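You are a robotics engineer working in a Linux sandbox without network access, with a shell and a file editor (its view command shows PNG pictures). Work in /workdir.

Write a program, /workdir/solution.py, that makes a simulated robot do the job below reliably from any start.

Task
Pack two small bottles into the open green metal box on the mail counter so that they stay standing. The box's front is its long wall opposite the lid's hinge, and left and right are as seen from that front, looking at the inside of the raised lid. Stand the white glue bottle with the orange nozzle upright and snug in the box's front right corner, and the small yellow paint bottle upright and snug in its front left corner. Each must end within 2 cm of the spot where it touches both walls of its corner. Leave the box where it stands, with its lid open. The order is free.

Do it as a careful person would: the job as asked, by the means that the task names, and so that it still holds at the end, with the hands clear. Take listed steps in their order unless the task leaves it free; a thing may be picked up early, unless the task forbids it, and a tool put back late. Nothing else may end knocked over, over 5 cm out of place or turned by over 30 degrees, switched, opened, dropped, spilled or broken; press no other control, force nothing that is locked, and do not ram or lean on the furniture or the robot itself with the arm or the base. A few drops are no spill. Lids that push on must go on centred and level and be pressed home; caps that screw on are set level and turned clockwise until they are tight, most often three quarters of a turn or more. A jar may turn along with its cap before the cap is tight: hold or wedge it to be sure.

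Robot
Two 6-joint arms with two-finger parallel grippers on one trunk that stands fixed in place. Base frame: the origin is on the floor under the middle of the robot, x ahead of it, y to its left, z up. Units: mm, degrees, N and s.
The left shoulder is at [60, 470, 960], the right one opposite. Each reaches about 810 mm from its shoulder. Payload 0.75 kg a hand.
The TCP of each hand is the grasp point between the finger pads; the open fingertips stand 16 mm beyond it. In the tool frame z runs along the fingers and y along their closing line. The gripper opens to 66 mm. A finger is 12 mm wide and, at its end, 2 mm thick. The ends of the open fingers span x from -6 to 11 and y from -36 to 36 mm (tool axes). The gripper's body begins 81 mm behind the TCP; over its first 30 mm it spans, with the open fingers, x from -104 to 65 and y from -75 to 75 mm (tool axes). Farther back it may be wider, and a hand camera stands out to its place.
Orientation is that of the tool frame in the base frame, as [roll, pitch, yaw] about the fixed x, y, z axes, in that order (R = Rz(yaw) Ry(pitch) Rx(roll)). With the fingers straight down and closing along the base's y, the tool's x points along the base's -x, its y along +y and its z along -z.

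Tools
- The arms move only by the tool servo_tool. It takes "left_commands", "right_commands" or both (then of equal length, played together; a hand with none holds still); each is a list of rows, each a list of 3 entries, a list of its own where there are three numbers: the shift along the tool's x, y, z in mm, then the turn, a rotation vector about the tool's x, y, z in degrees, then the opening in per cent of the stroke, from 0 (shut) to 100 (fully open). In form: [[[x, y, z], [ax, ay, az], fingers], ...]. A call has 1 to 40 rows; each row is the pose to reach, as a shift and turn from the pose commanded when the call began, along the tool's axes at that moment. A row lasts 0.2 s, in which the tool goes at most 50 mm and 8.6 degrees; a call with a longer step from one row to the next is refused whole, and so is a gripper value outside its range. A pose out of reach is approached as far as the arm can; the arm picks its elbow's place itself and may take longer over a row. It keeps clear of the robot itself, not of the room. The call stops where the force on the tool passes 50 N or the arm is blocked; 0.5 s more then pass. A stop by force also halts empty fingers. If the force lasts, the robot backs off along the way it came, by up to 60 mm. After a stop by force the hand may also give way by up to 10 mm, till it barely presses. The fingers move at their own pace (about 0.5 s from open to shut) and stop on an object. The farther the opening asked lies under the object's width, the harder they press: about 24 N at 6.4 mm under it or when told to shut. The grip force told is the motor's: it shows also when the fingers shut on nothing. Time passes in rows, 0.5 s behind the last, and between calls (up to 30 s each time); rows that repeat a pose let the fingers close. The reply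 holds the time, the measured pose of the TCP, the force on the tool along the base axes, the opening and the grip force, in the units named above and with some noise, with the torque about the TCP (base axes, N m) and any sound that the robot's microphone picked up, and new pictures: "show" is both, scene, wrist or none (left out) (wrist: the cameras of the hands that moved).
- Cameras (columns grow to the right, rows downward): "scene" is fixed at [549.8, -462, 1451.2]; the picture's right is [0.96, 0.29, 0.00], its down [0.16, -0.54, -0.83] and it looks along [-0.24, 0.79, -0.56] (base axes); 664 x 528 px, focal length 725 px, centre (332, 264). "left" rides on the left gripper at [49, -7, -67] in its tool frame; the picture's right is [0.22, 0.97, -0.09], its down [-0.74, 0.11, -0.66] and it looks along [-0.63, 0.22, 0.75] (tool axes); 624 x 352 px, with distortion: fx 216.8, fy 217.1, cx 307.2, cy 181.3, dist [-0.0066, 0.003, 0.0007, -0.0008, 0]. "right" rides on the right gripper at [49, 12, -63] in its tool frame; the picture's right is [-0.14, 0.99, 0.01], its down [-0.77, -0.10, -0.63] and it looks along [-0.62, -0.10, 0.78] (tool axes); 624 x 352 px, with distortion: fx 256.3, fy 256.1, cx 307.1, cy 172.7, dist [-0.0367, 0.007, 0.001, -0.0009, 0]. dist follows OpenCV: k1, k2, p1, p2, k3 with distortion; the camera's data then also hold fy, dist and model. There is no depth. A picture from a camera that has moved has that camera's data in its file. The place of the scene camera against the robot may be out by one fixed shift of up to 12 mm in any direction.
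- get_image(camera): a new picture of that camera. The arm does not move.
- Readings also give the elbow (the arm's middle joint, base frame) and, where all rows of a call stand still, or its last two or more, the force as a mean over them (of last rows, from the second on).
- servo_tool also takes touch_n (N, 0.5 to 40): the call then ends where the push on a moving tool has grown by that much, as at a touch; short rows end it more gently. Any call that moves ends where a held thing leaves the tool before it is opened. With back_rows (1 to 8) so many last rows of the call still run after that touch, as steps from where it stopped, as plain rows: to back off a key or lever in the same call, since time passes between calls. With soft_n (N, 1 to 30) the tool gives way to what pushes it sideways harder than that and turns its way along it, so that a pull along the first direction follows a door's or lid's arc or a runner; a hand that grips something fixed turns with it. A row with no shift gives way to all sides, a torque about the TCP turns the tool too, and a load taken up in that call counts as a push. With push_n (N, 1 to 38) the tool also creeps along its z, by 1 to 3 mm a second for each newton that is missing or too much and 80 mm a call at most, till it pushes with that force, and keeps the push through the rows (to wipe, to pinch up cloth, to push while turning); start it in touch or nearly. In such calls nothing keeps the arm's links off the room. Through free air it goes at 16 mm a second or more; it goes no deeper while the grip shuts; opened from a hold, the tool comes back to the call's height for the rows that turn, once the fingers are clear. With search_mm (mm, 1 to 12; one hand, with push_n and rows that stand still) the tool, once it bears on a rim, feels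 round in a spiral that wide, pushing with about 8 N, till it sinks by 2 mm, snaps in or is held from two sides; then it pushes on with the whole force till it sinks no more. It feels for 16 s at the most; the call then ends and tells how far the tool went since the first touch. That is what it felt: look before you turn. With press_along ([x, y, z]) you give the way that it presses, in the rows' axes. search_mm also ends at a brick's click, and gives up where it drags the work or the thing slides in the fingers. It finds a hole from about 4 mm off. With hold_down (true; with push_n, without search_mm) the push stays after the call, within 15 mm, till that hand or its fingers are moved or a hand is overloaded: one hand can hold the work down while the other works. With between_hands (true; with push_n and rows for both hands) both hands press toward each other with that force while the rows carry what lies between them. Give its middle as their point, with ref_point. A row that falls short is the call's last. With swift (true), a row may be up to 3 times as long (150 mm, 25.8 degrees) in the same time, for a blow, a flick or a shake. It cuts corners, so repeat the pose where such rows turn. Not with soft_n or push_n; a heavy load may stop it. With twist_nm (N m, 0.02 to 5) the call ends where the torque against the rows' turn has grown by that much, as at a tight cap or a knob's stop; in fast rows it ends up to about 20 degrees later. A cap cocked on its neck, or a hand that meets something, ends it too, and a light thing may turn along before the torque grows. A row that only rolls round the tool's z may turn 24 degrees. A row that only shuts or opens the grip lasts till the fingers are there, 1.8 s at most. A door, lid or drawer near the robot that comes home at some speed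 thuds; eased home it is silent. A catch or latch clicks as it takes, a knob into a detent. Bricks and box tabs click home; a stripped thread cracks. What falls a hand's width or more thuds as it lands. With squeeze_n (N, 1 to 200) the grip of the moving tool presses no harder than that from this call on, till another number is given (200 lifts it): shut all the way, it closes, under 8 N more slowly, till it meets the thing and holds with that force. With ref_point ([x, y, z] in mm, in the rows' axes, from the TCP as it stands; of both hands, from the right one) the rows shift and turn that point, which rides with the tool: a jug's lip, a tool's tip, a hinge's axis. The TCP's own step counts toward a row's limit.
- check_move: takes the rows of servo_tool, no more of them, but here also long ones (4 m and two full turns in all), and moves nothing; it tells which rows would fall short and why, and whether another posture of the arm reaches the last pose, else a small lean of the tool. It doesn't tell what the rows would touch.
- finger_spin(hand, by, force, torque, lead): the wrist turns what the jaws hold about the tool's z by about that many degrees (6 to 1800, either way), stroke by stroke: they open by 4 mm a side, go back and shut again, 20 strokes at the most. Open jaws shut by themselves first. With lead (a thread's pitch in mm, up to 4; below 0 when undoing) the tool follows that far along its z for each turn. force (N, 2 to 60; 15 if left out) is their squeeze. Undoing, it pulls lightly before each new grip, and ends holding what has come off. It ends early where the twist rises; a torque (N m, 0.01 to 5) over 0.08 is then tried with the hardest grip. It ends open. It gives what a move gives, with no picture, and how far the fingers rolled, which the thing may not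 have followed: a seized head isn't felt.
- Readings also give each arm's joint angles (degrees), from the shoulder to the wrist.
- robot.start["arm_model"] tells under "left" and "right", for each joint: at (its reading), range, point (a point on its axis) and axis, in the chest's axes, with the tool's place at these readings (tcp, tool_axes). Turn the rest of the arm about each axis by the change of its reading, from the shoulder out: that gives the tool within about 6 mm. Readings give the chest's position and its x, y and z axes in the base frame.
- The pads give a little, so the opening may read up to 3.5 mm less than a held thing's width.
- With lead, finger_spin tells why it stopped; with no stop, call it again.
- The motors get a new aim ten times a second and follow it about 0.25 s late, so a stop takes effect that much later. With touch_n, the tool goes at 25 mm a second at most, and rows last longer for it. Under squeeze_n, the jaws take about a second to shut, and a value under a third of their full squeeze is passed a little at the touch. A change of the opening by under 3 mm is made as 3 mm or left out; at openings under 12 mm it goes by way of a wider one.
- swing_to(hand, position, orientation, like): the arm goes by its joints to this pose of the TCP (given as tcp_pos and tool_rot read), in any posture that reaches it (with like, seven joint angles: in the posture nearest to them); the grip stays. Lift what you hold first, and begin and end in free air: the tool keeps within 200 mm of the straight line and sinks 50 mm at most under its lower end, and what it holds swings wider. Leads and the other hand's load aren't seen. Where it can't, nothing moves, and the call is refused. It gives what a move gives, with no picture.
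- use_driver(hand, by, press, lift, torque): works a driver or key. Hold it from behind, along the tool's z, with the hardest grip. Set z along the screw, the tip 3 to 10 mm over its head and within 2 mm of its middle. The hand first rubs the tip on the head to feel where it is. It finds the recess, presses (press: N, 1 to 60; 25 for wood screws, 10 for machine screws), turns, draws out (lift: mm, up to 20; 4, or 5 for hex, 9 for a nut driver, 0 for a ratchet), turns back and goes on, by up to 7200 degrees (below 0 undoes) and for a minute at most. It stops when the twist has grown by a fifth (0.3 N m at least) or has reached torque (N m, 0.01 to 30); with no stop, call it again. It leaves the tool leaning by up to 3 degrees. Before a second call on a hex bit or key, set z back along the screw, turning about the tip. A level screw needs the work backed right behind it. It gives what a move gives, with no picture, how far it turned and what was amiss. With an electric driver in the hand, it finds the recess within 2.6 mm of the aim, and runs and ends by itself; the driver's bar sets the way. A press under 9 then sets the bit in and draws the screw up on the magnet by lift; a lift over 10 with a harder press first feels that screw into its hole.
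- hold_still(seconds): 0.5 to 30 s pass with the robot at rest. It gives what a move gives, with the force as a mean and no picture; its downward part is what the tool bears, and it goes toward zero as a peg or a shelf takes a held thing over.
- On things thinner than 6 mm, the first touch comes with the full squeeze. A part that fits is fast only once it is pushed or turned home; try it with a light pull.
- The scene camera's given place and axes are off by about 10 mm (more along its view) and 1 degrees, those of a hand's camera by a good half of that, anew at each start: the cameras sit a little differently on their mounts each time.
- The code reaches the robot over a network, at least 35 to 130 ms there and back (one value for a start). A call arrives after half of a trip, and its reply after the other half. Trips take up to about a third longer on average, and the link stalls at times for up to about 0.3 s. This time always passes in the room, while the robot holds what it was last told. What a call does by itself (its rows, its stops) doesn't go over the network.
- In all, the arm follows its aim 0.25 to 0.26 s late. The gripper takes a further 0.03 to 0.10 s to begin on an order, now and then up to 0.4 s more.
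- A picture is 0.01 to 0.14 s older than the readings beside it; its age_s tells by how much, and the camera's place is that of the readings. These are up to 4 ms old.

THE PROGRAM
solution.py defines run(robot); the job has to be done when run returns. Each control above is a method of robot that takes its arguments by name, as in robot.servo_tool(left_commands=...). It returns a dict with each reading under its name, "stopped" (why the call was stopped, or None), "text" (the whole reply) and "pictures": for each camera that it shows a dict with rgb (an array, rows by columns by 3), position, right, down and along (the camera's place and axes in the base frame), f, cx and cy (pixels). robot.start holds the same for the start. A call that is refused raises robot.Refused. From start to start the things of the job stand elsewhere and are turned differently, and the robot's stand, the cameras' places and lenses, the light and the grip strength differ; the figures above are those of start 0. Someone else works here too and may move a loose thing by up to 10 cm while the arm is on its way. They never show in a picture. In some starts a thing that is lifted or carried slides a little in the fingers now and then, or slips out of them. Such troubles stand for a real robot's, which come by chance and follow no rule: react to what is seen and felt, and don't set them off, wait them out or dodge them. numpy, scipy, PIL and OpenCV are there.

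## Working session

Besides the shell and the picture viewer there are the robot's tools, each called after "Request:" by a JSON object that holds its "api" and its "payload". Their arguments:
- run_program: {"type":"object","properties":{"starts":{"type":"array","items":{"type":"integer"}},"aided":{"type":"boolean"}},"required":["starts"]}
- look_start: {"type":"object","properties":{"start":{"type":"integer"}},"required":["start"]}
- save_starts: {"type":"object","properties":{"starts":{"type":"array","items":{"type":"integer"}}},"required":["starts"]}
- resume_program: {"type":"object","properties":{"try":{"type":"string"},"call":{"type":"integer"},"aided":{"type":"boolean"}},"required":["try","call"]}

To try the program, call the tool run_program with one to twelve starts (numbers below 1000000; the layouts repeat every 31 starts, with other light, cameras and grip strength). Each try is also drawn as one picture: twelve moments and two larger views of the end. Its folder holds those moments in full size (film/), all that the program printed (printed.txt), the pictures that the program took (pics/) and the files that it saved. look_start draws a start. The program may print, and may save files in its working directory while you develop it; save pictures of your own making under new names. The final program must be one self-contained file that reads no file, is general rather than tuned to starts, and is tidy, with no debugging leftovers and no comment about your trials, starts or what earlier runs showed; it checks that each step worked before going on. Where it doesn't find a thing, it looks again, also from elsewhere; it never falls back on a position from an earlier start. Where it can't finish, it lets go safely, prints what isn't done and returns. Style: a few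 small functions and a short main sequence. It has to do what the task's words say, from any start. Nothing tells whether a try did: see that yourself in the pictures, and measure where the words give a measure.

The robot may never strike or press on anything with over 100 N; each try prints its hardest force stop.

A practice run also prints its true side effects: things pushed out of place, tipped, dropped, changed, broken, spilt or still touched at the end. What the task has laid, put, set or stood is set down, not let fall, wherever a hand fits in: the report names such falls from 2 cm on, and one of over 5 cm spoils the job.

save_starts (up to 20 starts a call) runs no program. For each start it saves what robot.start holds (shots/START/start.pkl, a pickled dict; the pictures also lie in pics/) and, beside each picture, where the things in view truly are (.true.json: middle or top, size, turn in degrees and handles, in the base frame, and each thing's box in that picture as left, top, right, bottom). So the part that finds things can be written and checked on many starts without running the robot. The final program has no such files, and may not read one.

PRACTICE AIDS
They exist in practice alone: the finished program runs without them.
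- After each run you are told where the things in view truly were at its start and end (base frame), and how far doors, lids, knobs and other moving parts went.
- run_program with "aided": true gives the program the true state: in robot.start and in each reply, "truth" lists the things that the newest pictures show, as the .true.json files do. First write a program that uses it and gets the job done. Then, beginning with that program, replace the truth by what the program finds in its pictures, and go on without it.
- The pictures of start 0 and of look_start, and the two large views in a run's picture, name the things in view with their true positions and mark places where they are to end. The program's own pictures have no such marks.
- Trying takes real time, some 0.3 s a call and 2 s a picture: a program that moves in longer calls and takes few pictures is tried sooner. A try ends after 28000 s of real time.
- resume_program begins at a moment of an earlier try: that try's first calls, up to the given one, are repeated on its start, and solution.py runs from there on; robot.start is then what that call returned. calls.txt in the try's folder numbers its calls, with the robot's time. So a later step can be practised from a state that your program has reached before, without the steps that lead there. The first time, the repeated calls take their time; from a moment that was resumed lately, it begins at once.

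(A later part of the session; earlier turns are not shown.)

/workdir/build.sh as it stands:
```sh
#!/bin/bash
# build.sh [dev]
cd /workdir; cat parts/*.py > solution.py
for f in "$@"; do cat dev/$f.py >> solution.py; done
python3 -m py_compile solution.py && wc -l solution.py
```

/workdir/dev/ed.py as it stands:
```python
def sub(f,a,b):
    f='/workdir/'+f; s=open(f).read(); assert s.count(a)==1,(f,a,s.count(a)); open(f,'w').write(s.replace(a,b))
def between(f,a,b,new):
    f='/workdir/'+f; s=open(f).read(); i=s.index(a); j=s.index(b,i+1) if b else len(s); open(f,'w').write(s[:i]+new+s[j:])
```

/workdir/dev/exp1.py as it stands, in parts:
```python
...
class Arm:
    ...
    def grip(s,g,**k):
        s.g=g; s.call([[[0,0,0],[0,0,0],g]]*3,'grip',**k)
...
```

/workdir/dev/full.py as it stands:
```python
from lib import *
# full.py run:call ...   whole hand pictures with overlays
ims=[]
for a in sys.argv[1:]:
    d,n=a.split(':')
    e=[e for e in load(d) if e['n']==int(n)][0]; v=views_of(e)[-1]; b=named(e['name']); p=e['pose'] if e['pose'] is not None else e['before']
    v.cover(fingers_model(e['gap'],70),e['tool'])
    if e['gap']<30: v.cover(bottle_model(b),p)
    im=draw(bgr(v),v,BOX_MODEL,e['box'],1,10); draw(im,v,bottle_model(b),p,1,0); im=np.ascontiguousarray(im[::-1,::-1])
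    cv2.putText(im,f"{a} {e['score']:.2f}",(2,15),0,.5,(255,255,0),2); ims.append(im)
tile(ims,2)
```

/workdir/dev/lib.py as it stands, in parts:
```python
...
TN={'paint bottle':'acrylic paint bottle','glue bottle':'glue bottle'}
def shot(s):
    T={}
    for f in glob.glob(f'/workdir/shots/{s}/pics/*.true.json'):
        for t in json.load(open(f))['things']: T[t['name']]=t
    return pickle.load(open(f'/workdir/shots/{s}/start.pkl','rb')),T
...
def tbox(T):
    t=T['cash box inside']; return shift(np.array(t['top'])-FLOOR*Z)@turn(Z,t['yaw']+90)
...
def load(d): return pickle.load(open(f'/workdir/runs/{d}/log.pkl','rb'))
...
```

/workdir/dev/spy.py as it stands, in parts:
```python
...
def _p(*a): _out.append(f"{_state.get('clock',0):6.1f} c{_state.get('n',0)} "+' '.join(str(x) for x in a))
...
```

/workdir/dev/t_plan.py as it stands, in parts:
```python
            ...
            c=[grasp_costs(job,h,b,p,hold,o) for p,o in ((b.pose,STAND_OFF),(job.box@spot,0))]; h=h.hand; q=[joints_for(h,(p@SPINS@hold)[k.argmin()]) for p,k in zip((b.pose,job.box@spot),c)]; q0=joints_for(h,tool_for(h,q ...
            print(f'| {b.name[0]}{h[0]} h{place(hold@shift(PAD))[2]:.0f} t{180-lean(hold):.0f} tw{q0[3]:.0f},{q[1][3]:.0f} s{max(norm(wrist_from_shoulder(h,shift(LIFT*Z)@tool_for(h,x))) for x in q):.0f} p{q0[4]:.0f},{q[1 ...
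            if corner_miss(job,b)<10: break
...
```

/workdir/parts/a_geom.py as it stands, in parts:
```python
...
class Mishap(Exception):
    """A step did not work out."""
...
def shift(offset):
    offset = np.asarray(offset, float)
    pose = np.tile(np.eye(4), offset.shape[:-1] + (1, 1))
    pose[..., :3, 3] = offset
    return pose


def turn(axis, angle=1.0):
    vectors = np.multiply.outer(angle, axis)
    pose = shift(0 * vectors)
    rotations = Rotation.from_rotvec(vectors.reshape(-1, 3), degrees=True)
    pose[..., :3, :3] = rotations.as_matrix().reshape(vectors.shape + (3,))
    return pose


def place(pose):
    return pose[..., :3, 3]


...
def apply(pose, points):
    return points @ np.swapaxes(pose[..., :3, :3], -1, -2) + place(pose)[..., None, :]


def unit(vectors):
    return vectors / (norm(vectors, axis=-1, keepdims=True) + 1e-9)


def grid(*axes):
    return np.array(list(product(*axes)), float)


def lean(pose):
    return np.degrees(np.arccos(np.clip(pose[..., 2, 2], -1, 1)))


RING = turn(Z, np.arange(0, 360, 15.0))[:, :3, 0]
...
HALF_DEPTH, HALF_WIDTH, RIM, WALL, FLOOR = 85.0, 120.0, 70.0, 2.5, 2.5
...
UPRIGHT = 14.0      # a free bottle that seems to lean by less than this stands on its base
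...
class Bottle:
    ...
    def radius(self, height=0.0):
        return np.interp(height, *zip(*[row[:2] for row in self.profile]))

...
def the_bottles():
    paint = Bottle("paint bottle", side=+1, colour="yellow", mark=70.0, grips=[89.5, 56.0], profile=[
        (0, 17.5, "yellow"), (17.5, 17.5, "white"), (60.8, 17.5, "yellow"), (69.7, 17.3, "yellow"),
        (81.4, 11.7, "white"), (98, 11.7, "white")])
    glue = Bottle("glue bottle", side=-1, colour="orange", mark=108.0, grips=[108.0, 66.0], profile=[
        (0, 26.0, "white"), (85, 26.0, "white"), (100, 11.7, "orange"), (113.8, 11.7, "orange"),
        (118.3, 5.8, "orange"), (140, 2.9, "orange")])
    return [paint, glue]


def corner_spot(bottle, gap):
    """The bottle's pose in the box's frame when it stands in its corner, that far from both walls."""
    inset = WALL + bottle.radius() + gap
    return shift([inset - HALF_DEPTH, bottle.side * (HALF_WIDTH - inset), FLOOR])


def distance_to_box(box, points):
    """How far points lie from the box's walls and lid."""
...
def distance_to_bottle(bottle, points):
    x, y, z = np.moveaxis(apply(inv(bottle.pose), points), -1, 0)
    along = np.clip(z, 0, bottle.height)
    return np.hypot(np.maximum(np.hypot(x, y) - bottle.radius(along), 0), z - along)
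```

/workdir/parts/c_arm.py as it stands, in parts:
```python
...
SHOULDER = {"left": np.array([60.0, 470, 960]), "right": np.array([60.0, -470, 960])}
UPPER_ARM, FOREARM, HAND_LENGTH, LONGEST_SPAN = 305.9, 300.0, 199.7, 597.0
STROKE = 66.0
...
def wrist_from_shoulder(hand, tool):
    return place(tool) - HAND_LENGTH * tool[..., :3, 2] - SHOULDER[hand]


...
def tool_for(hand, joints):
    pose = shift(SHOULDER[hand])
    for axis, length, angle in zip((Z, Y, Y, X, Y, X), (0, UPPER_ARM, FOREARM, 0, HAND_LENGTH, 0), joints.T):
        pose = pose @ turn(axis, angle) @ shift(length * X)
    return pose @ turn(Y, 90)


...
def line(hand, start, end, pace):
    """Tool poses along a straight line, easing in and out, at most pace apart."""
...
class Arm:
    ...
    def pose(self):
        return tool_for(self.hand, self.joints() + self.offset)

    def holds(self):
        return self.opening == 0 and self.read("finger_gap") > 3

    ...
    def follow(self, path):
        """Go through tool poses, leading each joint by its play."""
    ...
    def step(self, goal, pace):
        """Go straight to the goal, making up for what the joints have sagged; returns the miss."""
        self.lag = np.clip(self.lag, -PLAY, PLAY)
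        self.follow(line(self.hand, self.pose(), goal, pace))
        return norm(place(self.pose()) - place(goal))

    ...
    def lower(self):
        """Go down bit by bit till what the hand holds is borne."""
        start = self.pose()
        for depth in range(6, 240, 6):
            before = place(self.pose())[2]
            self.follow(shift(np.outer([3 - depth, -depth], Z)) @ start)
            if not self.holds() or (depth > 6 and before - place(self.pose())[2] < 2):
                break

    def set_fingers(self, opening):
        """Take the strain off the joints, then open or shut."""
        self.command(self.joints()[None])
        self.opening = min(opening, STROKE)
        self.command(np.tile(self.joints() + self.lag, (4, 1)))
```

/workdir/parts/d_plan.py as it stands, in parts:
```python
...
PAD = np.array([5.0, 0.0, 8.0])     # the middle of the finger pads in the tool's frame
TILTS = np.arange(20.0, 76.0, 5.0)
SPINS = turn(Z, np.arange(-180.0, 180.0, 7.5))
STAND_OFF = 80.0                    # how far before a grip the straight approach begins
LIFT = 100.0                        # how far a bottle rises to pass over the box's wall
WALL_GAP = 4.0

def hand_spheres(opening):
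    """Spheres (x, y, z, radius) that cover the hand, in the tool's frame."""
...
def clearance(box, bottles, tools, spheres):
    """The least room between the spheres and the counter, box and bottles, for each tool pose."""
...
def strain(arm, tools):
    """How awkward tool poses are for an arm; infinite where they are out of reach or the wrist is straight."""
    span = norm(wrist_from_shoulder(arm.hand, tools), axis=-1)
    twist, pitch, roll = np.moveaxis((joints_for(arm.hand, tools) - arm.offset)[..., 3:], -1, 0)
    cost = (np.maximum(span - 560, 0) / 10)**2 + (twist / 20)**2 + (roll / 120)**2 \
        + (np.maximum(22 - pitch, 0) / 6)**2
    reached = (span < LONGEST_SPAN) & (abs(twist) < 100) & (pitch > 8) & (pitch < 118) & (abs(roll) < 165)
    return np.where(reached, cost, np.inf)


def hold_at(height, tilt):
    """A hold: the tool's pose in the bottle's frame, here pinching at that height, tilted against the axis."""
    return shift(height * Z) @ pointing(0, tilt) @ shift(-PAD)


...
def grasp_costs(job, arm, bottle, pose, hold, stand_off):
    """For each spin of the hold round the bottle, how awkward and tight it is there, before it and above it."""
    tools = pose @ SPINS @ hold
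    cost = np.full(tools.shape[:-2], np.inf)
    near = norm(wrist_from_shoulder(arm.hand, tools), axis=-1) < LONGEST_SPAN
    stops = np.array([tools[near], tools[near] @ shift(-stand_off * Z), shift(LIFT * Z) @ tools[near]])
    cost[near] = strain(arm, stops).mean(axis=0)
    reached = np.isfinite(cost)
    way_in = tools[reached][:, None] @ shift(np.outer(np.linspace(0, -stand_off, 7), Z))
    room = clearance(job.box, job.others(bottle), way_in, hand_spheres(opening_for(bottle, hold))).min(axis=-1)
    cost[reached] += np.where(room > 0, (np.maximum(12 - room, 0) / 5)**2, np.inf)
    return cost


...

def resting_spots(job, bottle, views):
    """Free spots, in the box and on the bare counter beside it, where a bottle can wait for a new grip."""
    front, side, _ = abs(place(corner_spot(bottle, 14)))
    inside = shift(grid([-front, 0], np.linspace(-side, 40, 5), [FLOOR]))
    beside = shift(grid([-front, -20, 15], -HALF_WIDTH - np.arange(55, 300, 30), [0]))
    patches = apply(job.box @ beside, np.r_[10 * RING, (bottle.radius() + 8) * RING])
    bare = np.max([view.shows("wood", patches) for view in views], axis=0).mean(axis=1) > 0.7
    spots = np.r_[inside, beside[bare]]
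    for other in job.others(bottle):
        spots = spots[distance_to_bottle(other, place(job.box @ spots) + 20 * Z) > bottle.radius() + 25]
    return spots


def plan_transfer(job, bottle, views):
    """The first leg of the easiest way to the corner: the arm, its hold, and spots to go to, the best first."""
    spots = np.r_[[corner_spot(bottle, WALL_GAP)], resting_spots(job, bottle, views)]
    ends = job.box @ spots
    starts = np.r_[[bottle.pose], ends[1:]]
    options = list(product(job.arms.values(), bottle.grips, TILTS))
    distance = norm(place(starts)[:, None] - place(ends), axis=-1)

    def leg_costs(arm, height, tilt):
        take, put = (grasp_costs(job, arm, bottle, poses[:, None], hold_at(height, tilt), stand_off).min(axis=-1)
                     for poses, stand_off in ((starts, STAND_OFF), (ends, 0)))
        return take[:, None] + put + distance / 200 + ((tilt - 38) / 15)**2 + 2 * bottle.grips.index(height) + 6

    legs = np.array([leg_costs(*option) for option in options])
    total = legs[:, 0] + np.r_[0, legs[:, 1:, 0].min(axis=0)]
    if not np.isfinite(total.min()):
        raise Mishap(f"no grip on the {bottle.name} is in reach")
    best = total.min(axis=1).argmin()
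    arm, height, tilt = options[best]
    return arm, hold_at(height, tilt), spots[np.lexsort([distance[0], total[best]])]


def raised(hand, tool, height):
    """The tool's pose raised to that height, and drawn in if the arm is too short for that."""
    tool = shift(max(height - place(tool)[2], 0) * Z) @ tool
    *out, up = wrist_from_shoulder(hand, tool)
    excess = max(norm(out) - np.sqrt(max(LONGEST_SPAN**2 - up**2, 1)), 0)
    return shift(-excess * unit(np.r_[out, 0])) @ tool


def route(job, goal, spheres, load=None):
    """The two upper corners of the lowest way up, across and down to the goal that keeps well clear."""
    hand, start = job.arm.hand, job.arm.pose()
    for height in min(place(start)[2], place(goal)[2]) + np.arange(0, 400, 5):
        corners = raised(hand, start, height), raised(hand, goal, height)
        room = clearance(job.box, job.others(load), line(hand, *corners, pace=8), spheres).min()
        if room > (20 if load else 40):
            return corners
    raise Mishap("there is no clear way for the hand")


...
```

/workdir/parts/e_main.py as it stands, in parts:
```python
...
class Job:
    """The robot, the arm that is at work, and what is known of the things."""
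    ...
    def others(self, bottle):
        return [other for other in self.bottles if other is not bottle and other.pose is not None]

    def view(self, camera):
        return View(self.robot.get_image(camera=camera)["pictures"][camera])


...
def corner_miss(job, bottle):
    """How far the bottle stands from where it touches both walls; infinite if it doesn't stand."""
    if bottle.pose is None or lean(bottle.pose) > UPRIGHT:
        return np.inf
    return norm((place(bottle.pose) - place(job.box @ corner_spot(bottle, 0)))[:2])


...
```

```bash
cd /workdir && for r in 007_start102 007_start105 009_start101 009_start106; do echo == $r; grep -v MISHAP runs/$r/out.txt | grep -B3 -A3 STOP  | grep -v hold| cut -c1-110; done
```

```text
== 007_start102
  61.6 c27   fingers 0 gap 22.4 at [-7 -294 92] q [23 -60 89 1 9 -1]
  63.0 c29    see paint [-7 -295 16] L1 0.74 1 err[-3 -0 3]tilt1
  65.7 c30 STOP stopped in row 6 (right hand): the held thing left the tool; the commanded pose is now the mea
  68.2 c32   fingers 44 gap 43.5 at [-7 -293 166] q [23 -65 82 2 21 -2]
  71.0 c35    see paint [-10 -297 1] L0 0.75 2 err[-4 -2 2]tilt0
  71.0 c35    see glue  [43 -201 3] L1 3.06 2 err[-2 -2 4]tilt0
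== 007_start105
 125.3 c69   fingers 0 gap 21.8 at [-43 -64 95] q [-43 -47 62 -4 38 1]
 126.8 c71    see paint [-41 -69 23] L2 0.58 1 err[-0 2 0]tilt1
 129.8 c72 STOP stopped in row 6 (left hand): the held thing left the tool; the commanded pose is now the meas
 132.2 c74   fingers 44 gap 44.4 at [-44 -63 171] q [-43 -50 52 -4 51 1]
 135.0 c77    see paint [-50 -63 1] L0 0.97 2 err[-2 1 -2]tilt0
 135.0 c77    see glue  [13 -238 2] L0 2.49 2 err[-1 -2 3]tilt0
--
 221.4 c136   fingers 0 gap 23.5 at [15 -238 108] q [34 -53 72 -7 27 10]
 222.8 c138    see glue  [13 -237 14] L1 1.42 1 err[-0 -0 15]tilt0
 229.7 c140 STOP stopped in row 14 (right hand): the held thing left the tool; the commanded pose is now the m
 232.2 c142   fingers 44 gap 43.5 at [-31 -97 208] q [46 -48 44 1 49 -1]
 235.0 c145    see paint [-65 96 1] L0 1.08 2 err[-32 156 -75]tilt0
 235.0 c145    see glue  [14 -195 26] L89 1.75 2 err[-28 -24 -43]tilt0
--
 257.6 c155    see glue  [14 -194 33] L89 1.30 1 err[-0 -3 8]tilt89
 259.6 c157    see glue  [14 -194 33] L89 1.16 1 err[-0 -3 9]tilt89
 262.4 c159   fingers 0 gap 23.2 at [-31 -293 34] q [21 -52 86 47 34 94]
 266.0 c160 STOP stopped in row 12 (right hand): the held thing left the tool; the commanded pose is now the m
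 268.7 c162   fingers 44 gap 43.8 at [-30 -293 126] q [21 -60 79 36 45 109]
 271.5 c165    see paint [-65 96 1] L1 1.14 2 err[-1 4 -2]tilt1
 271.5 c165    see glue  [12 -201 25] L89 2.57 2 err[-8 -7 1]tilt89
== 009_start101
  38.4 c29     step 12.0 [1 1 -11] F [-0 1 -12]
  39.5 c31    see paint [-17 -298 24] L5 0.74 1 err[-1 -6 6]tilt1
  43.7 c33 STOP stopped in row 9 (right hand): the held thing left the tool; the commanded pose is now the mea
  47.0 c35   fingers 44 gap 43.9 at [-46 -212 131] q [47 -40 44 -2 39 4]
  49.6 c38    see paint [-52 -208 18] L90 1.18 2 err[-1 -2 2]tilt89
  49.6 c38    see glue  [24 -205 4] L0 3.65 2 err[0 -3 5]tilt0
== 009_start106
 141.8 c101   fingers 0 gap 23.1 at [13 -205 112] q [-45 -35 42 1 29 5]
 143.3 c103    see glue  [13 -206 16] L1 1.16 1 err[0 -1 3]tilt0
 147.1 c104 STOP stopped in row 9 (left hand): the held thing left the tool; the commanded pose is now the mea
 149.5 c106   fingers 44 gap 43.8 at [11 -205 211] q [-45 -34 21 2 49 3]
 152.2 c109    see paint [-61 97 4] L0 0.77 2 err[-2 1 2]tilt0
 152.2 c109    see glue  NONE 0.38 2
--
 180.4 c124    see glue  [-23 -260 29] L89 1.07 1 err[-3 -5 4]tilt89
 182.5 c126    see glue  [-23 -261 30] L89 0.95 1 err[-3 -5 5]tilt89
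 185.3 c128   fingers 0 gap 23.1 at [-80 -350 30] q [37 -61 95 -5 24 160]
 188.2 c129 STOP stopped in row 9 (right hand): the held thing left the tool; the commanded pose is now the me
 191.2 c131   fingers 44 gap 44.1 at [-78 -351 95] q [37 -67 90 -3 34 159]
 193.8 c134    see paint [-61 97 5] L0 0.74 2 err[-2 2 2]tilt0
 193.8 c134    see glue  [30 -280 27] L90 1.74 2 err[1 -4 2]tilt89
```

```bash
cd /workdir && grep -v MISHAP runs/009_start106/out.txt | sed -n '/c106/,/c171/p' | grep -v "see paint" | cut -c1-120; grep -v MISHAP runs/007_start105/out.txt | sed -n '/c149/,/c199/p' | grep -v "see paint" | cut -c1-120; python3 dev/full.py 009_start106:126 009_start106:109 007_start105:157 009_start106:134
```

```text
 149.5 c106   fingers 44 gap 43.8 at [11 -205 211] q [-45 -34 21 2 49 3]
 152.2 c109    see glue  NONE 0.38 2
 160.2 c115    see glue  [-20 -257 29] L90 2.49 2 err[2 -3 2]tilt89
 160.2 c115 miss glue bottle inf
 160.2 c115 PLAN glue bottle right pad[0 0 108] tilt60 to [-52 -88 2]
 174.8 c118     step 30 [1 2 -10] F [-2 -1 5]
 175.8 c119     step 30 [-0 1 -11] F [11 10 -3]
 177.9 c122    see glue  [-23 -260 29] L90 1.17 1 err[-2 -5 4]tilt89
 180.4 c124    see glue  [-23 -260 29] L89 1.07 1 err[-3 -5 4]tilt89
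 182.5 c126    see glue  [-23 -261 30] L89 0.95 1 err[-3 -5 5]tilt89
 185.3 c128   fingers 0 gap 23.1 at [-80 -350 30] q [37 -61 95 -5 24 160]
 188.2 c129 STOP stopped in row 9 (right hand): the held thing left the tool; the commanded pose is now the measured one
 191.2 c131   fingers 44 gap 44.1 at [-78 -351 95] q [37 -67 90 -3 34 159]
 193.8 c134    see glue  [30 -280 27] L90 1.74 2 err[1 -4 2]tilt89
 200.6 c138    see glue  [30 -280 27] L90 1.98 2 err[1 -4 2]tilt89
 200.6 c138 miss glue bottle inf
 200.6 c138 PLAN glue bottle right pad[0 0 108] tilt60 to [-52 -88 2]
 214.4 c141     step 30 [-2 -0 -10] F [2 0 6]
 217.6 c145    see glue  [29 -284 29] L89 1.07 1 err[-2 -7 4]tilt89
 219.9 c147    see glue  [27 -284 28] L89 0.98 1 err[-2 -7 4]tilt89
 222.1 c149    see glue  [27 -284 29] L90 0.80 1 err[-3 -7 4]tilt89
 225.1 c151   fingers 0 gap 23.1 at [-23 -377 30] q [29 -57 87 8 27 140]
 228.9 c153    see glue  [27 -282 136] L89 0.69 1 err[-1 -6 3]tilt89
 228.9 c153   hold pad[0 -0 107] tilt60 gap 23.1 off [-0.2 0.1 0.5 -1.0 0.0 0.8]
 241.6 c158    see glue  [-40 -75 92] L1 1.08 1 err[3 -5 1]tilt0
 241.6 c158   hold pad[-0 0 107] tilt60 gap 23.1 off [-0.2 0.1 0.5 -1.0 0.0 0.8]
 243.7 c159     step 18 [1 2 -10] F [20 23 7]
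 244.8 c160     step 18 [-0 2 -11] F [26 32 7]
 248.2 c165    see glue  [-45 -72 82] L0 1.09 1 err[-1 -1 1]tilt1
 248.2 c165   hold pad[-0 0 107] tilt60 gap 23.1 off [0.2 0.3 0.4 -0.6 -0.3 0.5]
 253.0 c168    see glue  [-38 -73 12] L1 1.21 1 err[-2 -1 -0]tilt1
 253.0 c168   hold pad[-0 0 107] tilt60 gap 23.1 off [0.1 0.6 0.1 -0.4 -0.5 0.6]
 257.7 c171   lower /[-51,-88,9] 4.9/5N[-50,-87,4] -0.6/6N[-48,-87,5]
 241.9 c149    see glue  [15 -196 28] L90 2.97 2 err[-27 -25 -41]tilt0
 241.9 c149 miss glue bottle inf
 241.9 c149 PLAN glue bottle right pad[0 0 108] tilt50 to [-52 -88 2]
 254.9 c153    see glue  [14 -193 32] L89 1.32 1 err[-0 -2 7]tilt89
 257.6 c155    see glue  [14 -194 33] L89 1.30 1 err[-0 -3 8]tilt89
 259.6 c157    see glue  [14 -194 33] L89 1.16 1 err[-0 -3 9]tilt89
 262.4 c159   fingers 0 gap 23.2 at [-31 -293 34] q [21 -52 86 47 34 94]
 266.0 c160 STOP stopped in row 12 (right hand): the held thing left the tool; the commanded pose is now the measured on
 268.7 c162   fingers 44 gap 43.8 at [-30 -293 126] q [21 -60 79 36 45 109]
 271.5 c165    see glue  [12 -201 25] L89 2.57 2 err[-8 -7 1]tilt89
 284.6 c169    see glue  [13 -202 29] L90 3.12 2 err[-7 -8 3]tilt89
 284.6 c169 miss glue bottle inf
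 284.6 c169 PLAN glue bottle right pad[0 0 108] tilt50 to [-52 -88 2]
 298.3 c174    see glue  [12 -201 31] L89 1.35 1 err[-2 -2 6]tilt89
 300.9 c176    see glue  [12 -201 32] L89 1.31 1 err[-2 -2 7]tilt89
 302.9 c178    see glue  [12 -201 33] L89 1.14 1 err[-2 -3 8]tilt89
 305.8 c180   fingers 0 gap 23.2 at [-43 -296 31] q [22 -55 91 47 29 99]
 309.6 c182    see glue  [13 -202 136] L89 1.06 1 err[-2 -3 112]tilt89
 309.6 c182   hold pad[3 0 110] tilt51 gap 23.2 off [0.5 -1.7 2.4 0.9 -1.1 -2.5]
 322.5 c187    see glue  [-34 -74 83] L0 1.37 1 err[-32 183 128]tilt89
 322.5 c187   hold pad[3 0 110] tilt51 gap 23.2 off [0.3 -1.3 2.1 0.7 -1.6 -2.4]
 325.6 c191    see glue  [-37 -72 73] L0 1.37 1 err[-35 185 118]tilt89
 325.6 c191   hold pad[3 0 110] tilt51 gap 23.2 off [0.3 -1.2 2.0 0.7 -1.8 -2.4]
 329.1 c193    see glue  [-36 -72 15] L1 1.37 1 err[-36 185 60]tilt89
 329.1 c193   hold pad[3 0 114] tilt51 gap 23.2 off [0.4 -0.8 2.0 0.5 -2.3 -2.4]
 334.9 c197   lower 3.6/3N 0.9/5N
 337.4 c199   fingers 47 gap 47.0 at [-49 -85 120] q [47 -49 67 6 20 -4]
```

View /workdir/runs/009_start106/film.png

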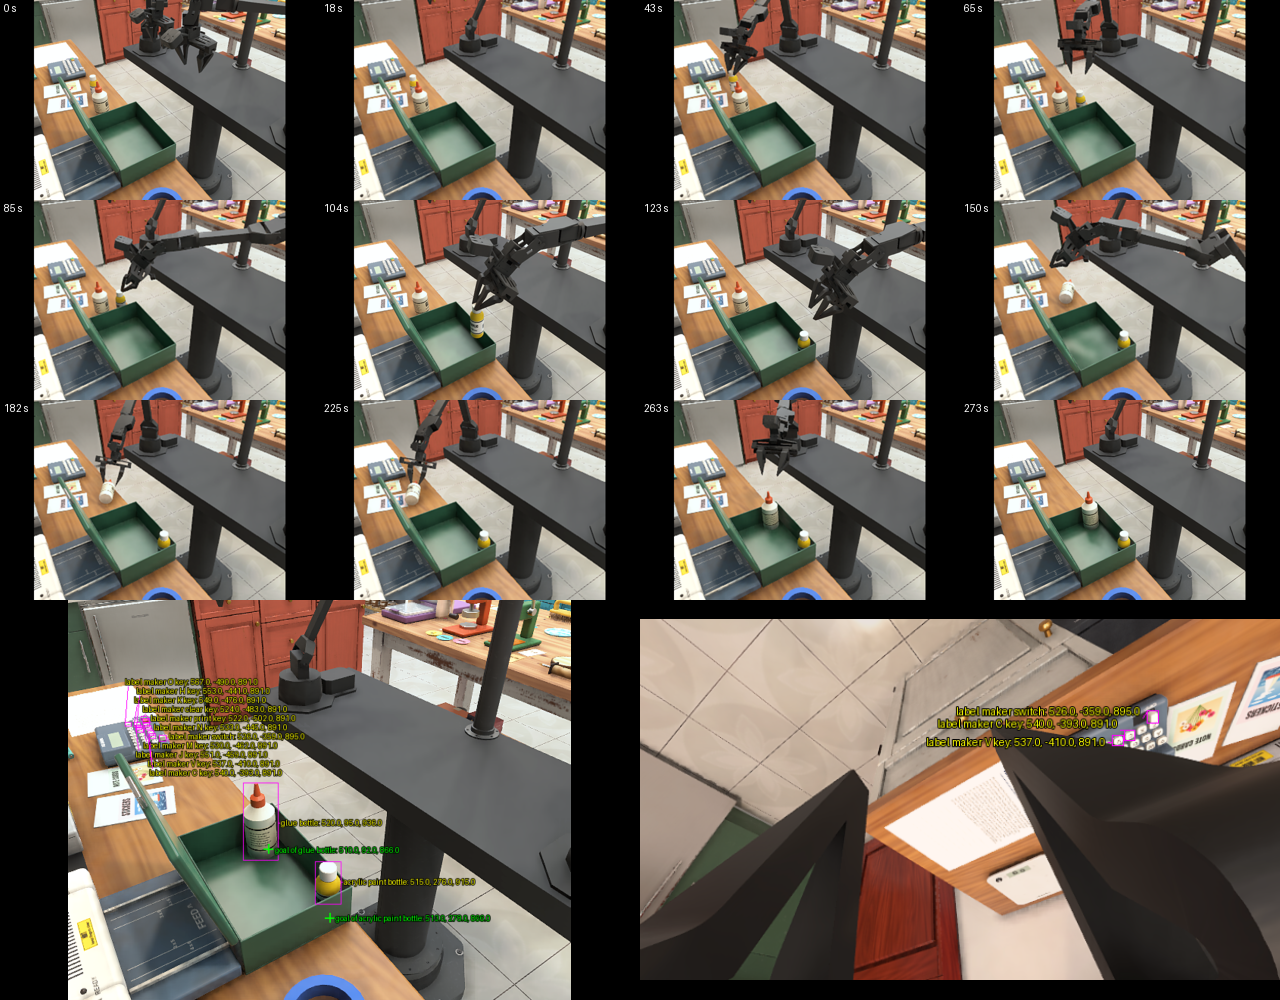

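```bash
cd /workdir; cat > dev/z.py <<'EOF'
from ed import *
f='parts/d_plan.py'
between(f,"def raised(","def route(",'''def raised(hand, tool, height):
    """The tool's pose raised to that height, and tipped toward the shoulder if the arm is too short for that."""
    tool = shift(max(height - place(tool)[2], 0) * Z) @ tool
    pivot = place(tool) - 80 * Z
    tools = shift(pivot) @ turn(unit(np.cross(pivot - SHOULDER[hand], Z)), np.arange(40.0)) @ shift(-pivot) @ tool
    return tools[np.maximum(norm(wrist_from_shoulder(hand, tools), axis=-1), LONGEST_SPAN - 15).argmin()]


''')
sub(f,"LIFT = 100.0                        # how far a bottle rises to pass over the box's wall\n","")
sub(f,'''    stops = np.array([tools[near], tools[near] @ shift(-stand_off * Z), shift(LIFT * Z) @ tools[near]])
    cost[near] = strain(arm, stops).mean(axis=0)
''','''    cost[near] = (strain(arm, tools[near]) + strain(arm, tools[near] @ shift(-stand_off * Z))) / 2
''')
sub(f,"how awkward and tight it is there, before it and above it.","how awkward and tight the way in is.")
sub(f,"(np.maximum(span - 560, 0) / 10)**2","(np.maximum(span - 545, 0) / 14)**2")
f='parts/c_arm.py'
sub(f,"199.7, 597.0","199.7, 593.0")
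between(f,"        start = self.pose()\n        for depth","    def set_fingers",'''        start, sunk = self.pose(), 0
        for depth in range(6, 240, 6):
            self.follow(shift(np.outer([3 - depth, -depth], Z)) @ start)
            before, sunk = sunk, (place(start) - place(self.pose()))[2]
            if not self.holds() or (sunk - before < 2 and (before > 2 or depth > 12)):
                break

''')
sub('dev/t_plan.py',"shift(LIFT*Z)@tool_for(h,x)","tool_for(h,x)")
EOF
python3 dev/z.py; cat > dev/t_lying.py <<'EOF'
from lib import *
class R: start={}
class V:
    def shows(s,c,p): return np.ones(p.shape[:-1])
rng=np.random.default_rng(int(sys.argv[1])); res={}; tt=0
for s in range(31):
    d,T=shot(s)
    if not T or any(n not in T for n in TN.values()): continue
    for bi in (0,1):
      for where in ('out','in'):
        job=Job(R); job.box=tbox(T)
        for b in job.bottles: b.pose=shift(np.array(T[TN[b.name]]['centre'])-b.height/2*Z)
        if bi: job.bottles[0].pose=job.box@corner_spot(job.bottles[0],5)
        b=job.bottles[bi]; p0=place(inv(job.box)@b.pose); hs=np.linspace(b.radius(),b.height,12)
        while True:
            if where=='out': c=p0+rng.uniform()**2*(np.array([-45,-160,0])-p0)
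            else: c=np.array([-45,rng.uniform(-80,80 if bi==0 else -60),FLOOR])
            c=c+np.r_[rng.normal(0,20,2),b.radius()]
            P=shift(c)@turn(Z,rng.uniform(0,360))@turn(Y,90); pts=apply(P,np.outer(np.r_[0,hs],Z))
            if (distance_to_box(np.eye(4),pts)-b.radius(np.r_[0,hs])).min()<0 or pts[3,0]<-85: continue
            if (where=='in')!=(abs(pts[5,1])<120 and abs(pts[5,0])<85): continue
            if min(distance_to_bottle(o,apply(job.box,pts)).min() for o in job.others(b))<b.radius(): continue
            break
        b.pose=job.box@P; log=''; ok=False
        for k in range(4):
            t0=time.time()
            try: a,hold,spots=plan_transfer(job,b,[V()])
            except Mishap: break
            tt=max(tt,time.time()-t0)
            c=[grasp_costs(job,a,b,p,hold,o).min() for p,o in ((b.pose,STAND_OFF),(job.box@spots[0],0))]
            log+=f' {a.hand[0]} h{place(hold@shift(PAD))[2]:.0f} t{180-lean(hold):.0f} c{c[0]:.0f},{c[1]:.0f} L{lean(spots[0]):.0f}|'; b.pose=job.box@spots[0]
            if corner_miss(job,b)<10: ok=True; break
        res.setdefault((b.name,where),[]).append(k+1 if ok else 0)
        if len(sys.argv)>2 and (not ok or 'L90' in log): print(s,b.name[0],where,pts[5,:2].round(),f'dir{np.degrees(np.arctan2(P[1,2],P[0,2])):.0f}',log,'' if ok else 'FAIL')
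for k,v in res.items(): print(k,'fail/1/2/3 legs',np.bincount(v))
print('slowest',tt)
EOF
(python3 dev/t_plan.py 1 > /tmp/a.txt & python3 dev/t_lying.py 0 > /tmp/b.txt; wait); cat /tmp/a.txt /tmp/b.txt
```

```text
0 [516. 300. 856.] | pl h90 t40 tw3,-10 s548 p43,19 | gl h108 t40 tw1,4 s543 p45,26 
1 [547. 221. 864.] | pr h90 t40 tw-0,4 s545 p38,41 [ -51 -205]| pl h90 t35 tw0,6 s538 p50,30 | gl h108 t45 tw5,-2 s557 p40,23 
2 [540. 233. 850.] | pr h90 t40 tw-2,4 s547 p37,39 [ -51 -205]| pl h90 t35 tw1,6 s524 p47,27 | gl h108 t45 tw-3,-1 s578 p41,20 
3 [602. 134. 862.] | pr h90 t40 tw-3,3 s534 p35,38 [ -51 -175]| pl h90 t45 tw4,10 s564 p37,19 | gr h108 t55 tw8,-5 s559 p15,26 
4 [586.  86. 866.] | pr h90 t45 tw-1,0 s546 p27,35 [-51 -86]| pl h90 t45 tw-1,5 s546 p36,20 | gr h108 t45 tw-1,0 s549 p36,37 
5 [539. 235. 852.] | pr h90 t40 tw-1,2 s532 p38,37 [ -51 -235]| pl h90 t35 tw-2,-1 s553 p51,26 | gl h108 t45 tw4,7 s569 p39,20 
6 [565. 244. 868.] | pl h90 t55 tw10,-46 s565 p22,108 | gl h108 t45 tw2,3 s552 p39,24 
7 [608. 151. 864.] | pr h90 t45 tw-1,3 s542 p31,34 [ -51 -175]| pl h90 t45 tw-2,3 s573 p39,19 | gr h108 t60 tw19,-10 s564 p13,21 
8 [552. 235. 860.] | pr h90 t45 tw-3,-0 s537 p33,32 [ -51 -235]| pl h90 t40 tw-0,-9 s559 p45,21 | gl h108 t45 tw2,-5 s571 p41,23 
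9 [573.  47. 850.] | pr h90 t45 tw-0,6 s548 p25,34 [-51 -23]| pl h90 t40 tw-5,-6 s537 p41,26 | gr h108 t45 tw1,0 s537 p35,30 
10 [561. 231. 856.] | pr h90 t45 tw1,4 s551 p31,34 [ -51 -205]| pl h90 t40 tw4,1 s536 p41,20 | gr h108 t55 tw-5,3 s575 p24,24 [ -42 -175]| gl h108 t40 tw1,4 s526 p42,31 
12 [534.  95. 852.] | pr h90 t40 tw-1,4 s533 p32,37 [-51 -86]| pl h90 t35 tw1,-6 s544 p50,30 | gr h108 t40 tw-4,4 s536 p40,40 
13 [569. 177. 864.] | pr h90 t40 tw-6,4 s547 p37,41 [ -51 -175]| pl h90 t40 tw-3,-5 s540 p43,24 | gl h108 t50 tw-2,-2 s578 p34,18 
14 [515. 250. 860.] | pr h90 t50 tw-4,-2 s545 p20,27 [ -51 -175]| pl h90 t35 tw-3,4 s494 p45,27 | gl h108 t40 tw-2,-3 s555 p47,28 
16 [603. 139. 850.] | pr h90 t40 tw-1,-3 s538 p35,38 [ -51 -175]| pl h90 t45 tw-6,-8 s564 p36,17 | gr h108 t55 tw10,0 s561 p15,25 
17 [576. 285. 864.] | pl h90 t45 tw-1,8 s581 p40,14 | gl h108 t50 tw2,-9 s566 p32,15 
18 [549. 231. 858.] | pr h90 t40 tw-4,3 s538 p40,38 [ -51 -235]| pl h90 t40 tw-4,-1 s547 p43,20 | gl h108 t45 tw4,6 s570 p40,22 
19 [533. 186. 866.] | pr h90 t40 tw1,-2 s537 p39,39 [ -51 -175]| pl h90 t35 tw-3,-5 s541 p51,30 | gl h108 t50 tw-3,-6 s559 p31,16 
20 [556. 179. 862.] | pr h90 t40 tw2,-4 s541 p35,40 [ -51 -175]| pl h90 t40 tw1,1 s534 p42,22 | gr h108 t55 tw-9,-1 s564 p17,27 
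21 [621. 128. 852.] | pr h90 t40 tw-2,-4 s541 p34,39 [ -51 -175]| pl h90 t45 tw3,9 s578 p38,19 | gr h108 t55 tw11,-1 s565 p17,26 
22 [581. 243. 860.] | pr h90 t45 tw-3,-1 s545 p33,34 [ -51 -235]| pl h90 t40 tw-1,2 s551 p44,22 | gl h108 t50 tw5,-14 s583 p34,16 
23 [584. 225. 854.] | pr h90 t50 tw6,6 s545 p20,27 [ -51 -205]| pl h90 t40 tw1,-3 s552 p43,21 | gl h108 t55 tw5,2 s585 p25,17 [ -42 -205]| gl h108 t45 tw1,1 s547 p37,24 
24 [548. 207. 852.] | pr h90 t35 tw1,-3 s515 p46,41 [ -51 -265]| pl h90 t40 tw-1,3 s581 p47,20 | gl h108 t45 tw-3,8 s556 p38,22 
25 [625. 105. 858.] | pr h90 t55 tw1,5 s558 p13,24 [-51 -86]| pl h90 t45 tw5,-3 s570 p38,20 | gr h108 t55 tw1,5 s563 p23,26 
27 [596. 214. 856.] | pr h90 t40 tw-0,0 s535 p41,36 [ -51 -265]| pl h90 t45 tw-0,0 s573 p38,15 | gl h108 t50 tw8,9 s558 p30,17 
28 [622.  93. 854.] | pr h90 t50 tw-11,5 s555 p18,29 [-51 -86]| pl h90 t45 tw-2,-1 s553 p35,21 | gr h108 t50 tw-4,5 s557 p27,32 
29 [594. 189. 858.] | pr h90 t35 tw-4,2 s525 p48,42 [ -51 -265]| pl h90 t45 tw2,10 s591 p41,16 | gr h108 t50 tw-3,1 s549 p29,23 [ -42 -235]| gl h108 t50 tw-2,-10 s565 p31,19 
30 [581. 137. 858.] | pr h90 t35 tw-4,-4 s517 p44,41 [ -51 -205]| pl h90 t45 tw-2,-8 s569 p38,17 | gr h108 t50 tw3,-4 s562 p24,33 
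46 [557. 122. 852.] | pr h90 t45 tw0,-0 s549 p23,34 [-51 -86]| pl h90 t35 tw2,5 s536 p49,30 | gr h108 t45 tw-7,-0 s552 p33,37 
0.7358748912811279
('paint bottle', 'out') fail/1/2/3 legs [ 8  7 13]
('paint bottle', 'in') fail/1/2/3 legs [19  8  1]
('glue bottle', 'out') fail/1/2/3 legs [11 13  4]
('glue bottle', 'in') fail/1/2/3 legs [13  8  7]
slowest 1.427978277206421
```

```bash
cd /workdir && cat > dev/z.py <<'EOF'
from ed import *
f='parts/d_plan.py'
between(f,"def resting_spots(","def raised(",'''def resting_spots(job, bottle, views):
    """Free spots, in the box and on the bare counter beside it, where a bottle can wait for a new grip.

    A bottle that has fallen over may also be laid down there, turned another way.
    """
    front, side, _ = abs(place(corner_spot(bottle, 14)))
    spots = shift(np.r_[grid([-front, 0], np.linspace(-side, 40, 5), [FLOOR]),
                        grid([-front, -20, 15], -HALF_WIDTH - np.arange(55, 300, 30), [0])])
    if lean(bottle.pose) > UPRIGHT:
        lying = shift(bottle.radius() * Z) @ SPINS[::6] @ turn(Y, 90) @ shift(-bottle.height / 2 * Z)
        spots = np.r_[spots, (spots[place(spots)[:, 0] > -front][::2, None] @ lying).reshape(-1, 4, 4)]
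    heights = np.linspace(5, bottle.height, 6)
    skin = apply(job.box @ spots, np.concatenate([z * Z + bottle.radius(z) * RING[::2] for z in heights]))
    shadow = skin * [1, 1, 0] + place(job.box) * Z
    bare = np.max([view.shows("wood", shadow) for view in views], axis=0).mean(axis=1) > 0.7
    free = (bare | (abs(place(spots)[:, 1]) < side + 20)) & (distance_to_box(job.box, skin).min(axis=1) > 12)
    for other in job.others(bottle):
        free &= distance_to_bottle(other, skin).min(axis=1) > 25
    return spots[free]


def plan_transfer(job, bottle, views):
    """The first leg of the easiest way to the corner: the arm, its hold, and spots to go to, the best first."""
    spots = np.r_[[corner_spot(bottle, WALL_GAP)], resting_spots(job, bottle, views)]
    ends = job.box @ spots
    starts = np.r_[[bottle.pose], ends[1:]]
    options = list(product(job.arms.values(), bottle.grips, np.arange(20, 76 + 0.7 * lean(bottle.pose), 5)))
    distance = norm(place(starts)[:, None] - place(ends), axis=-1)

    def leg_costs(arm, height, tilt):
        take, put = (grasp_costs(job, arm, bottle, poses[:, None], hold_at(height, tilt), stand_off).min(axis=-1)
                     for poses, stand_off in ((starts, STAND_OFF), (ends, 0)))
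        poor_view = min(((tilt - 38) / 15)**2, 6)
        return take[:, None] + put + distance / 200 + poor_view + 2 * bottle.grips.index(height) + 8

    legs = np.array([leg_costs(*option) for option in options])
    onward = np.r_[0, np.full(len(spots) - 1, np.inf)]
    for _ in range(3):
        onward[1:] = (legs.min(axis=0)[1:] + onward).min(axis=1)
    total = legs[:, 0] + onward
    if not np.isfinite(total.min()):
        raise Mishap(f"no grip on the {bottle.name} is in reach")
    best = total.min(axis=1).argmin()
    arm, height, tilt = options[best]
    return arm, hold_at(height, tilt), spots[np.lexsort([distance[0], total[best]])]


''')
sub(f,"TILTS = np.arange(20.0, 76.0, 5.0)\n","")
EOF
python3 dev/z.py; (python3 dev/t_lying.py 1 v > /tmp/a.txt & python3 dev/t_lying.py 0 v > /tmp/b.txt; wait); cat /tmp/b.txt; tail -5 /tmp/a.txt
```

```text
0 p in [ 3. -2.] dir-7  l h90 t120 c1,3 L90| l h90 t50 c8,4 L0| 
1 p out [  39. -303.] dir19  r h90 t130 c3,12 L90| l h90 t45 c5,2 L0| 
1 p in [ -6. -17.] dir-21  l h90 t110 c1,4 L90| l h90 t50 c8,5 L0| 
1 g out [  36. -215.] dir-26  r h108 t105 c7,2 L90| l h108 t45 c4,0 L0| 
2 p out [  25. -320.] dir-7  r h90 t120 c6,9 L90| l h90 t45 c3,4 L0| 
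2 p in [ 0. -1.] dir-8  l h56 t105 c0,3 L90| l h90 t50 c8,5 L0| 
2 g in [  8. -49.] dir23  l h108 t115 c1,2 L90| r h108 t65 c2,5 L0| 
3 p out [  18. -310.] dir-30  r h90 t105 c5,2 L90| r h90 t55 c4,1 L0| l h90 t35 c0,0 L0| 
3 p in [-46. -31.] dir-67  FAIL
3 g out [  42. -161.] dir23  r h66 t135 c3,6 L90| r h108 t60 c4,1 L0| 
3 g in [  9. -72.] dir-36  l h66 t120 c10,9 L90| l h108 t130 c3,15 L90| r h108 t60 c2,1 L0| 
4 p in [ 0. -6.] dir6  l h90 t120 c6,12 L90| l h90 t100 c16,30 L0| 
4 g out [  74. -194.] dir39  r h66 t130 c2,7 L90| r h108 t55 c4,0 L0| 
4 g in [-30.   8.] dir70  FAIL
5 p out [ -33. -201.] dir-64  l h90 t120 c6,6 L90| l h90 t50 c8,4 L0| 
5 p in [-3. 14.] dir-31  l h90 t110 c1,3 L90| l h90 t50 c8,4 L0| 
5 g out [  28. -162.] dir31  FAIL
7 p in [ -1. -34.] dir17  l h90 t110 c10,9 L90| l h56 t70 c7,22 L0| 
8 p out [  12. -284.] dir5  r h56 t130 c6,9 L90| r h90 t90 c8,8 L90| l h90 t45 c5,3 L0| 
9 p out [  67. -296.] dir-36  r h90 t120 c9,5 L90| r h90 t65 c4,6 L0| 
9 g out [  34. -223.] dir-38  r h108 t105 c2,2 L90| r h108 t50 c5,0 L0| 
9 g in [-28. -15.] dir66  FAIL
13 g in [-10.   9.] dir63  l h108 t120 c5,7 L90| r h108 t60 c2,1 L0| 
14 p in [-13.  12.] dir10  l h90 t110 c1,2 L90| l h90 t50 c9,4 L0| 
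16 p in [-1. 49.] dir44  l h56 t95 c7,13 L90| l h90 t80 c5,16 L0| 
16 g in [  0. -16.] dir40  l h108 t100 c10,18 L90| r h108 t55 c4,1 L0| 
17 p in [-17.  84.] dir7  FAIL
17 g out [ 100. -256.] dir-24  FAIL
18 g out [  96. -266.] dir-48  FAIL
19 p in [-6. 68.] dir43  l h56 t100 c5,6 L90| l h90 t50 c8,5 L0| 
19 g out [  56. -156.] dir-4  r h108 t130 c12,7 L90| r h108 t60 c3,1 L0| 
19 g in [ 10. -19.] dir59  l h108 t95 c1,4 L90| r h108 t55 c3,1 L0| 
20 p in [-12.  17.] dir-34  l h90 t105 c2,5 L90| l h90 t50 c8,6 L0| 
20 g out [  19. -197.] dir-28  r h108 t105 c5,3 L90| l h108 t45 c3,0 L0| 
21 p out [ -22. -237.] dir-50  r h90 t85 c13,2 L90| r h90 t60 c4,2 L0| l h90 t40 c0,0 L0| 
21 p in [-12.  28.] dir20  l h90 t105 c11,15 L90| l h90 t80 c9,17 L0| 
21 g in [11. -5.] dir50  FAIL
22 p out [  55. -287.] dir1  FAIL
22 p in [  1. -40.] dir-4  l h56 t105 c1,8 L90| l h90 t50 c8,6 L0| 
23 p in [-15. -55.] dir-46  l h90 t115 c4,12 L90| l h90 t50 c8,6 L0| 
24 g out [  74. -160.] dir23  FAIL
25 g out [  55. -180.] dir8  FAIL
25 g in [-21. -21.] dir88  FAIL
27 p in [-6. 57.] dir3  l h90 t115 c2,6 L90| l h90 t85 c2,16 L0| 
28 p in [-55.  30.] dir-86  FAIL
28 g in [-23.  -1.] dir63  FAIL
29 p out [   1. -276.] dir7  FAIL
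29 g out [ -52. -167.] dir133  r h66 t95 c12,2 L90| r h108 t65 c2,4 L0| 
29 g in [ 13. -27.] dir29  l h108 t120 c2,7 L90| r h108 t65 c2,4 L0| 
30 g in [ -2. -23.] dir67  l h108 t95 c3,10 L90| r h108 t50 c3,1 L0| 
('paint bottle', 'out') fail/1/2/3 legs [ 2  7 16  3]
('paint bottle', 'in') fail/1/2/3 legs [ 3 11 14]
('glue bottle', 'out') fail/1/2/3 legs [ 5 15  8]
('glue bottle', 'in') fail/1/2/3 legs [ 5 15  7  1]
slowest 4.178652048110962
('paint bottle', 'out') fail/1/2/3 legs [ 5  5 13  5]
('paint bottle', 'in') fail/1/2/3 legs [ 5 10 12  1]
('glue bottle', 'out') fail/1/2/3 legs [ 6  9 12  1]
('glue bottle', 'in') fail/1/2/3 legs [ 2 15  6  3  2]
slowest 4.190211534500122
```

```bash
cd /workdir && cat > dev/z.py <<'EOF'
from ed import *
sub('parts/a_geom.py',"[89.5, 56.0]","[89.5, 56, 22]")
sub('parts/a_geom.py',"[108.0, 66.0]","[108, 66, 25]")
sub('parts/d_plan.py',"np.arange(20, 76 + 0.7 * lean(bottle.pose), 5)","np.arange(20, 76 + 0.8 * lean(bottle.pose), 5)")
EOF
python3 dev/z.py; (python3 dev/t_lying.py 1 v > /tmp/a.txt & python3 dev/t_lying.py 0 v > /tmp/b.txt; wait); grep -h -E "FAIL|legs|slow" /tmp/b.txt /tmp/a.txt
cat > dev/drop.py <<'EOF'


# ---- dev: let go on purpose once per bottle, to exercise the recovery
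_rng=None; _dropped=set(); _ct=cross_to
def cross_to(job,goal,spheres,pace,load=None):
    global _rng
    if _rng is None: _rng=np.random.default_rng(int(abs(place(job.box)).sum()*10))
    if load and load.name not in _dropped:
        _dropped.add(load.name); arm=job.arm
        base=place(arm.pose()@inv(arm.hold)); best=None
        for k in range(40):
            a=_rng.uniform(-110,110); ax=turn(Z,a)[:3,1]
            t=shift(base+5*Z)@turn(ax,30)@shift(-base)@arm.pose()
            if np.isfinite(strain(arm,line(arm.hand,arm.pose(),t,10))).all() and clearance(job.box,job.others(load),t[None],hand_spheres(50))[0]>10: best=t; break
        if best is not None:
            _p('FORCED DROP toward',round(a)); arm.step(best,10); arm.set_fingers(60); arm.opening=0; arm.set_fingers(0)
            raise Mishap('forced')
    return _ct(job,goal,spheres,pace,load)
EOF
./build.sh spy drop
```

```text
Still running in the background as job /tmp/bash_jobs.1000/ea34cfc81246 (pid 3778).
```

```bash
cat /tmp/bash_jobs.1000/ea34cfc81246/stdout
```

```text
3 p in [-46. -31.] dir-67  FAIL
4 g in [-30.   8.] dir70  FAIL
9 g in [-28. -15.] dir66  FAIL
21 g in [11. -5.] dir50  FAIL
22 p out [  55. -287.] dir1  FAIL
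25 g in [-21. -21.] dir88  FAIL
28 p in [-55.  30.] dir-86  FAIL
28 g in [-23.  -1.] dir63  FAIL
('paint bottle', 'out') fail/1/2/3 legs [ 1  7 16  4]
('paint bottle', 'in') fail/1/2/3 legs [ 2 10 16]
('glue bottle', 'out') fail/1/2/3 legs [ 0 15 12  1]
('glue bottle', 'in') fail/1/2/3 legs [ 5 15  7  1]
slowest 6.054159164428711
0 p out [  11. -280.] dir-18  FAIL
0 p in [-54. -28.] dir94  FAIL
4 p in [-42. -25.] dir69  FAIL
7 p out [ -10. -193.] dir90  FAIL
9 p in [-53.  13.] dir-101  FAIL
10 g out [ 111. -304.] dir-46  FAIL
25 p in [ -6. -65.] dir-26  FAIL
25 g in [-21.  -7.] dir74  FAIL
27 p out [  38. -231.] dir29  FAIL
28 p in [ -5. -32.] dir-1  FAIL
28 g in [  6. -22.] dir58  FAIL
('paint bottle', 'out') fail/1/2/3 legs [ 3  5 15  5]
('paint bottle', 'in') fail/1/2/3 legs [ 5 10 12  1]
('glue bottle', 'out') fail/1/2/3 legs [ 1  9 15  3]
('glue bottle', 'in') fail/1/2/3 legs [ 2 15  6  3  2]
slowest 6.199700832366943
1108 solution.py
```

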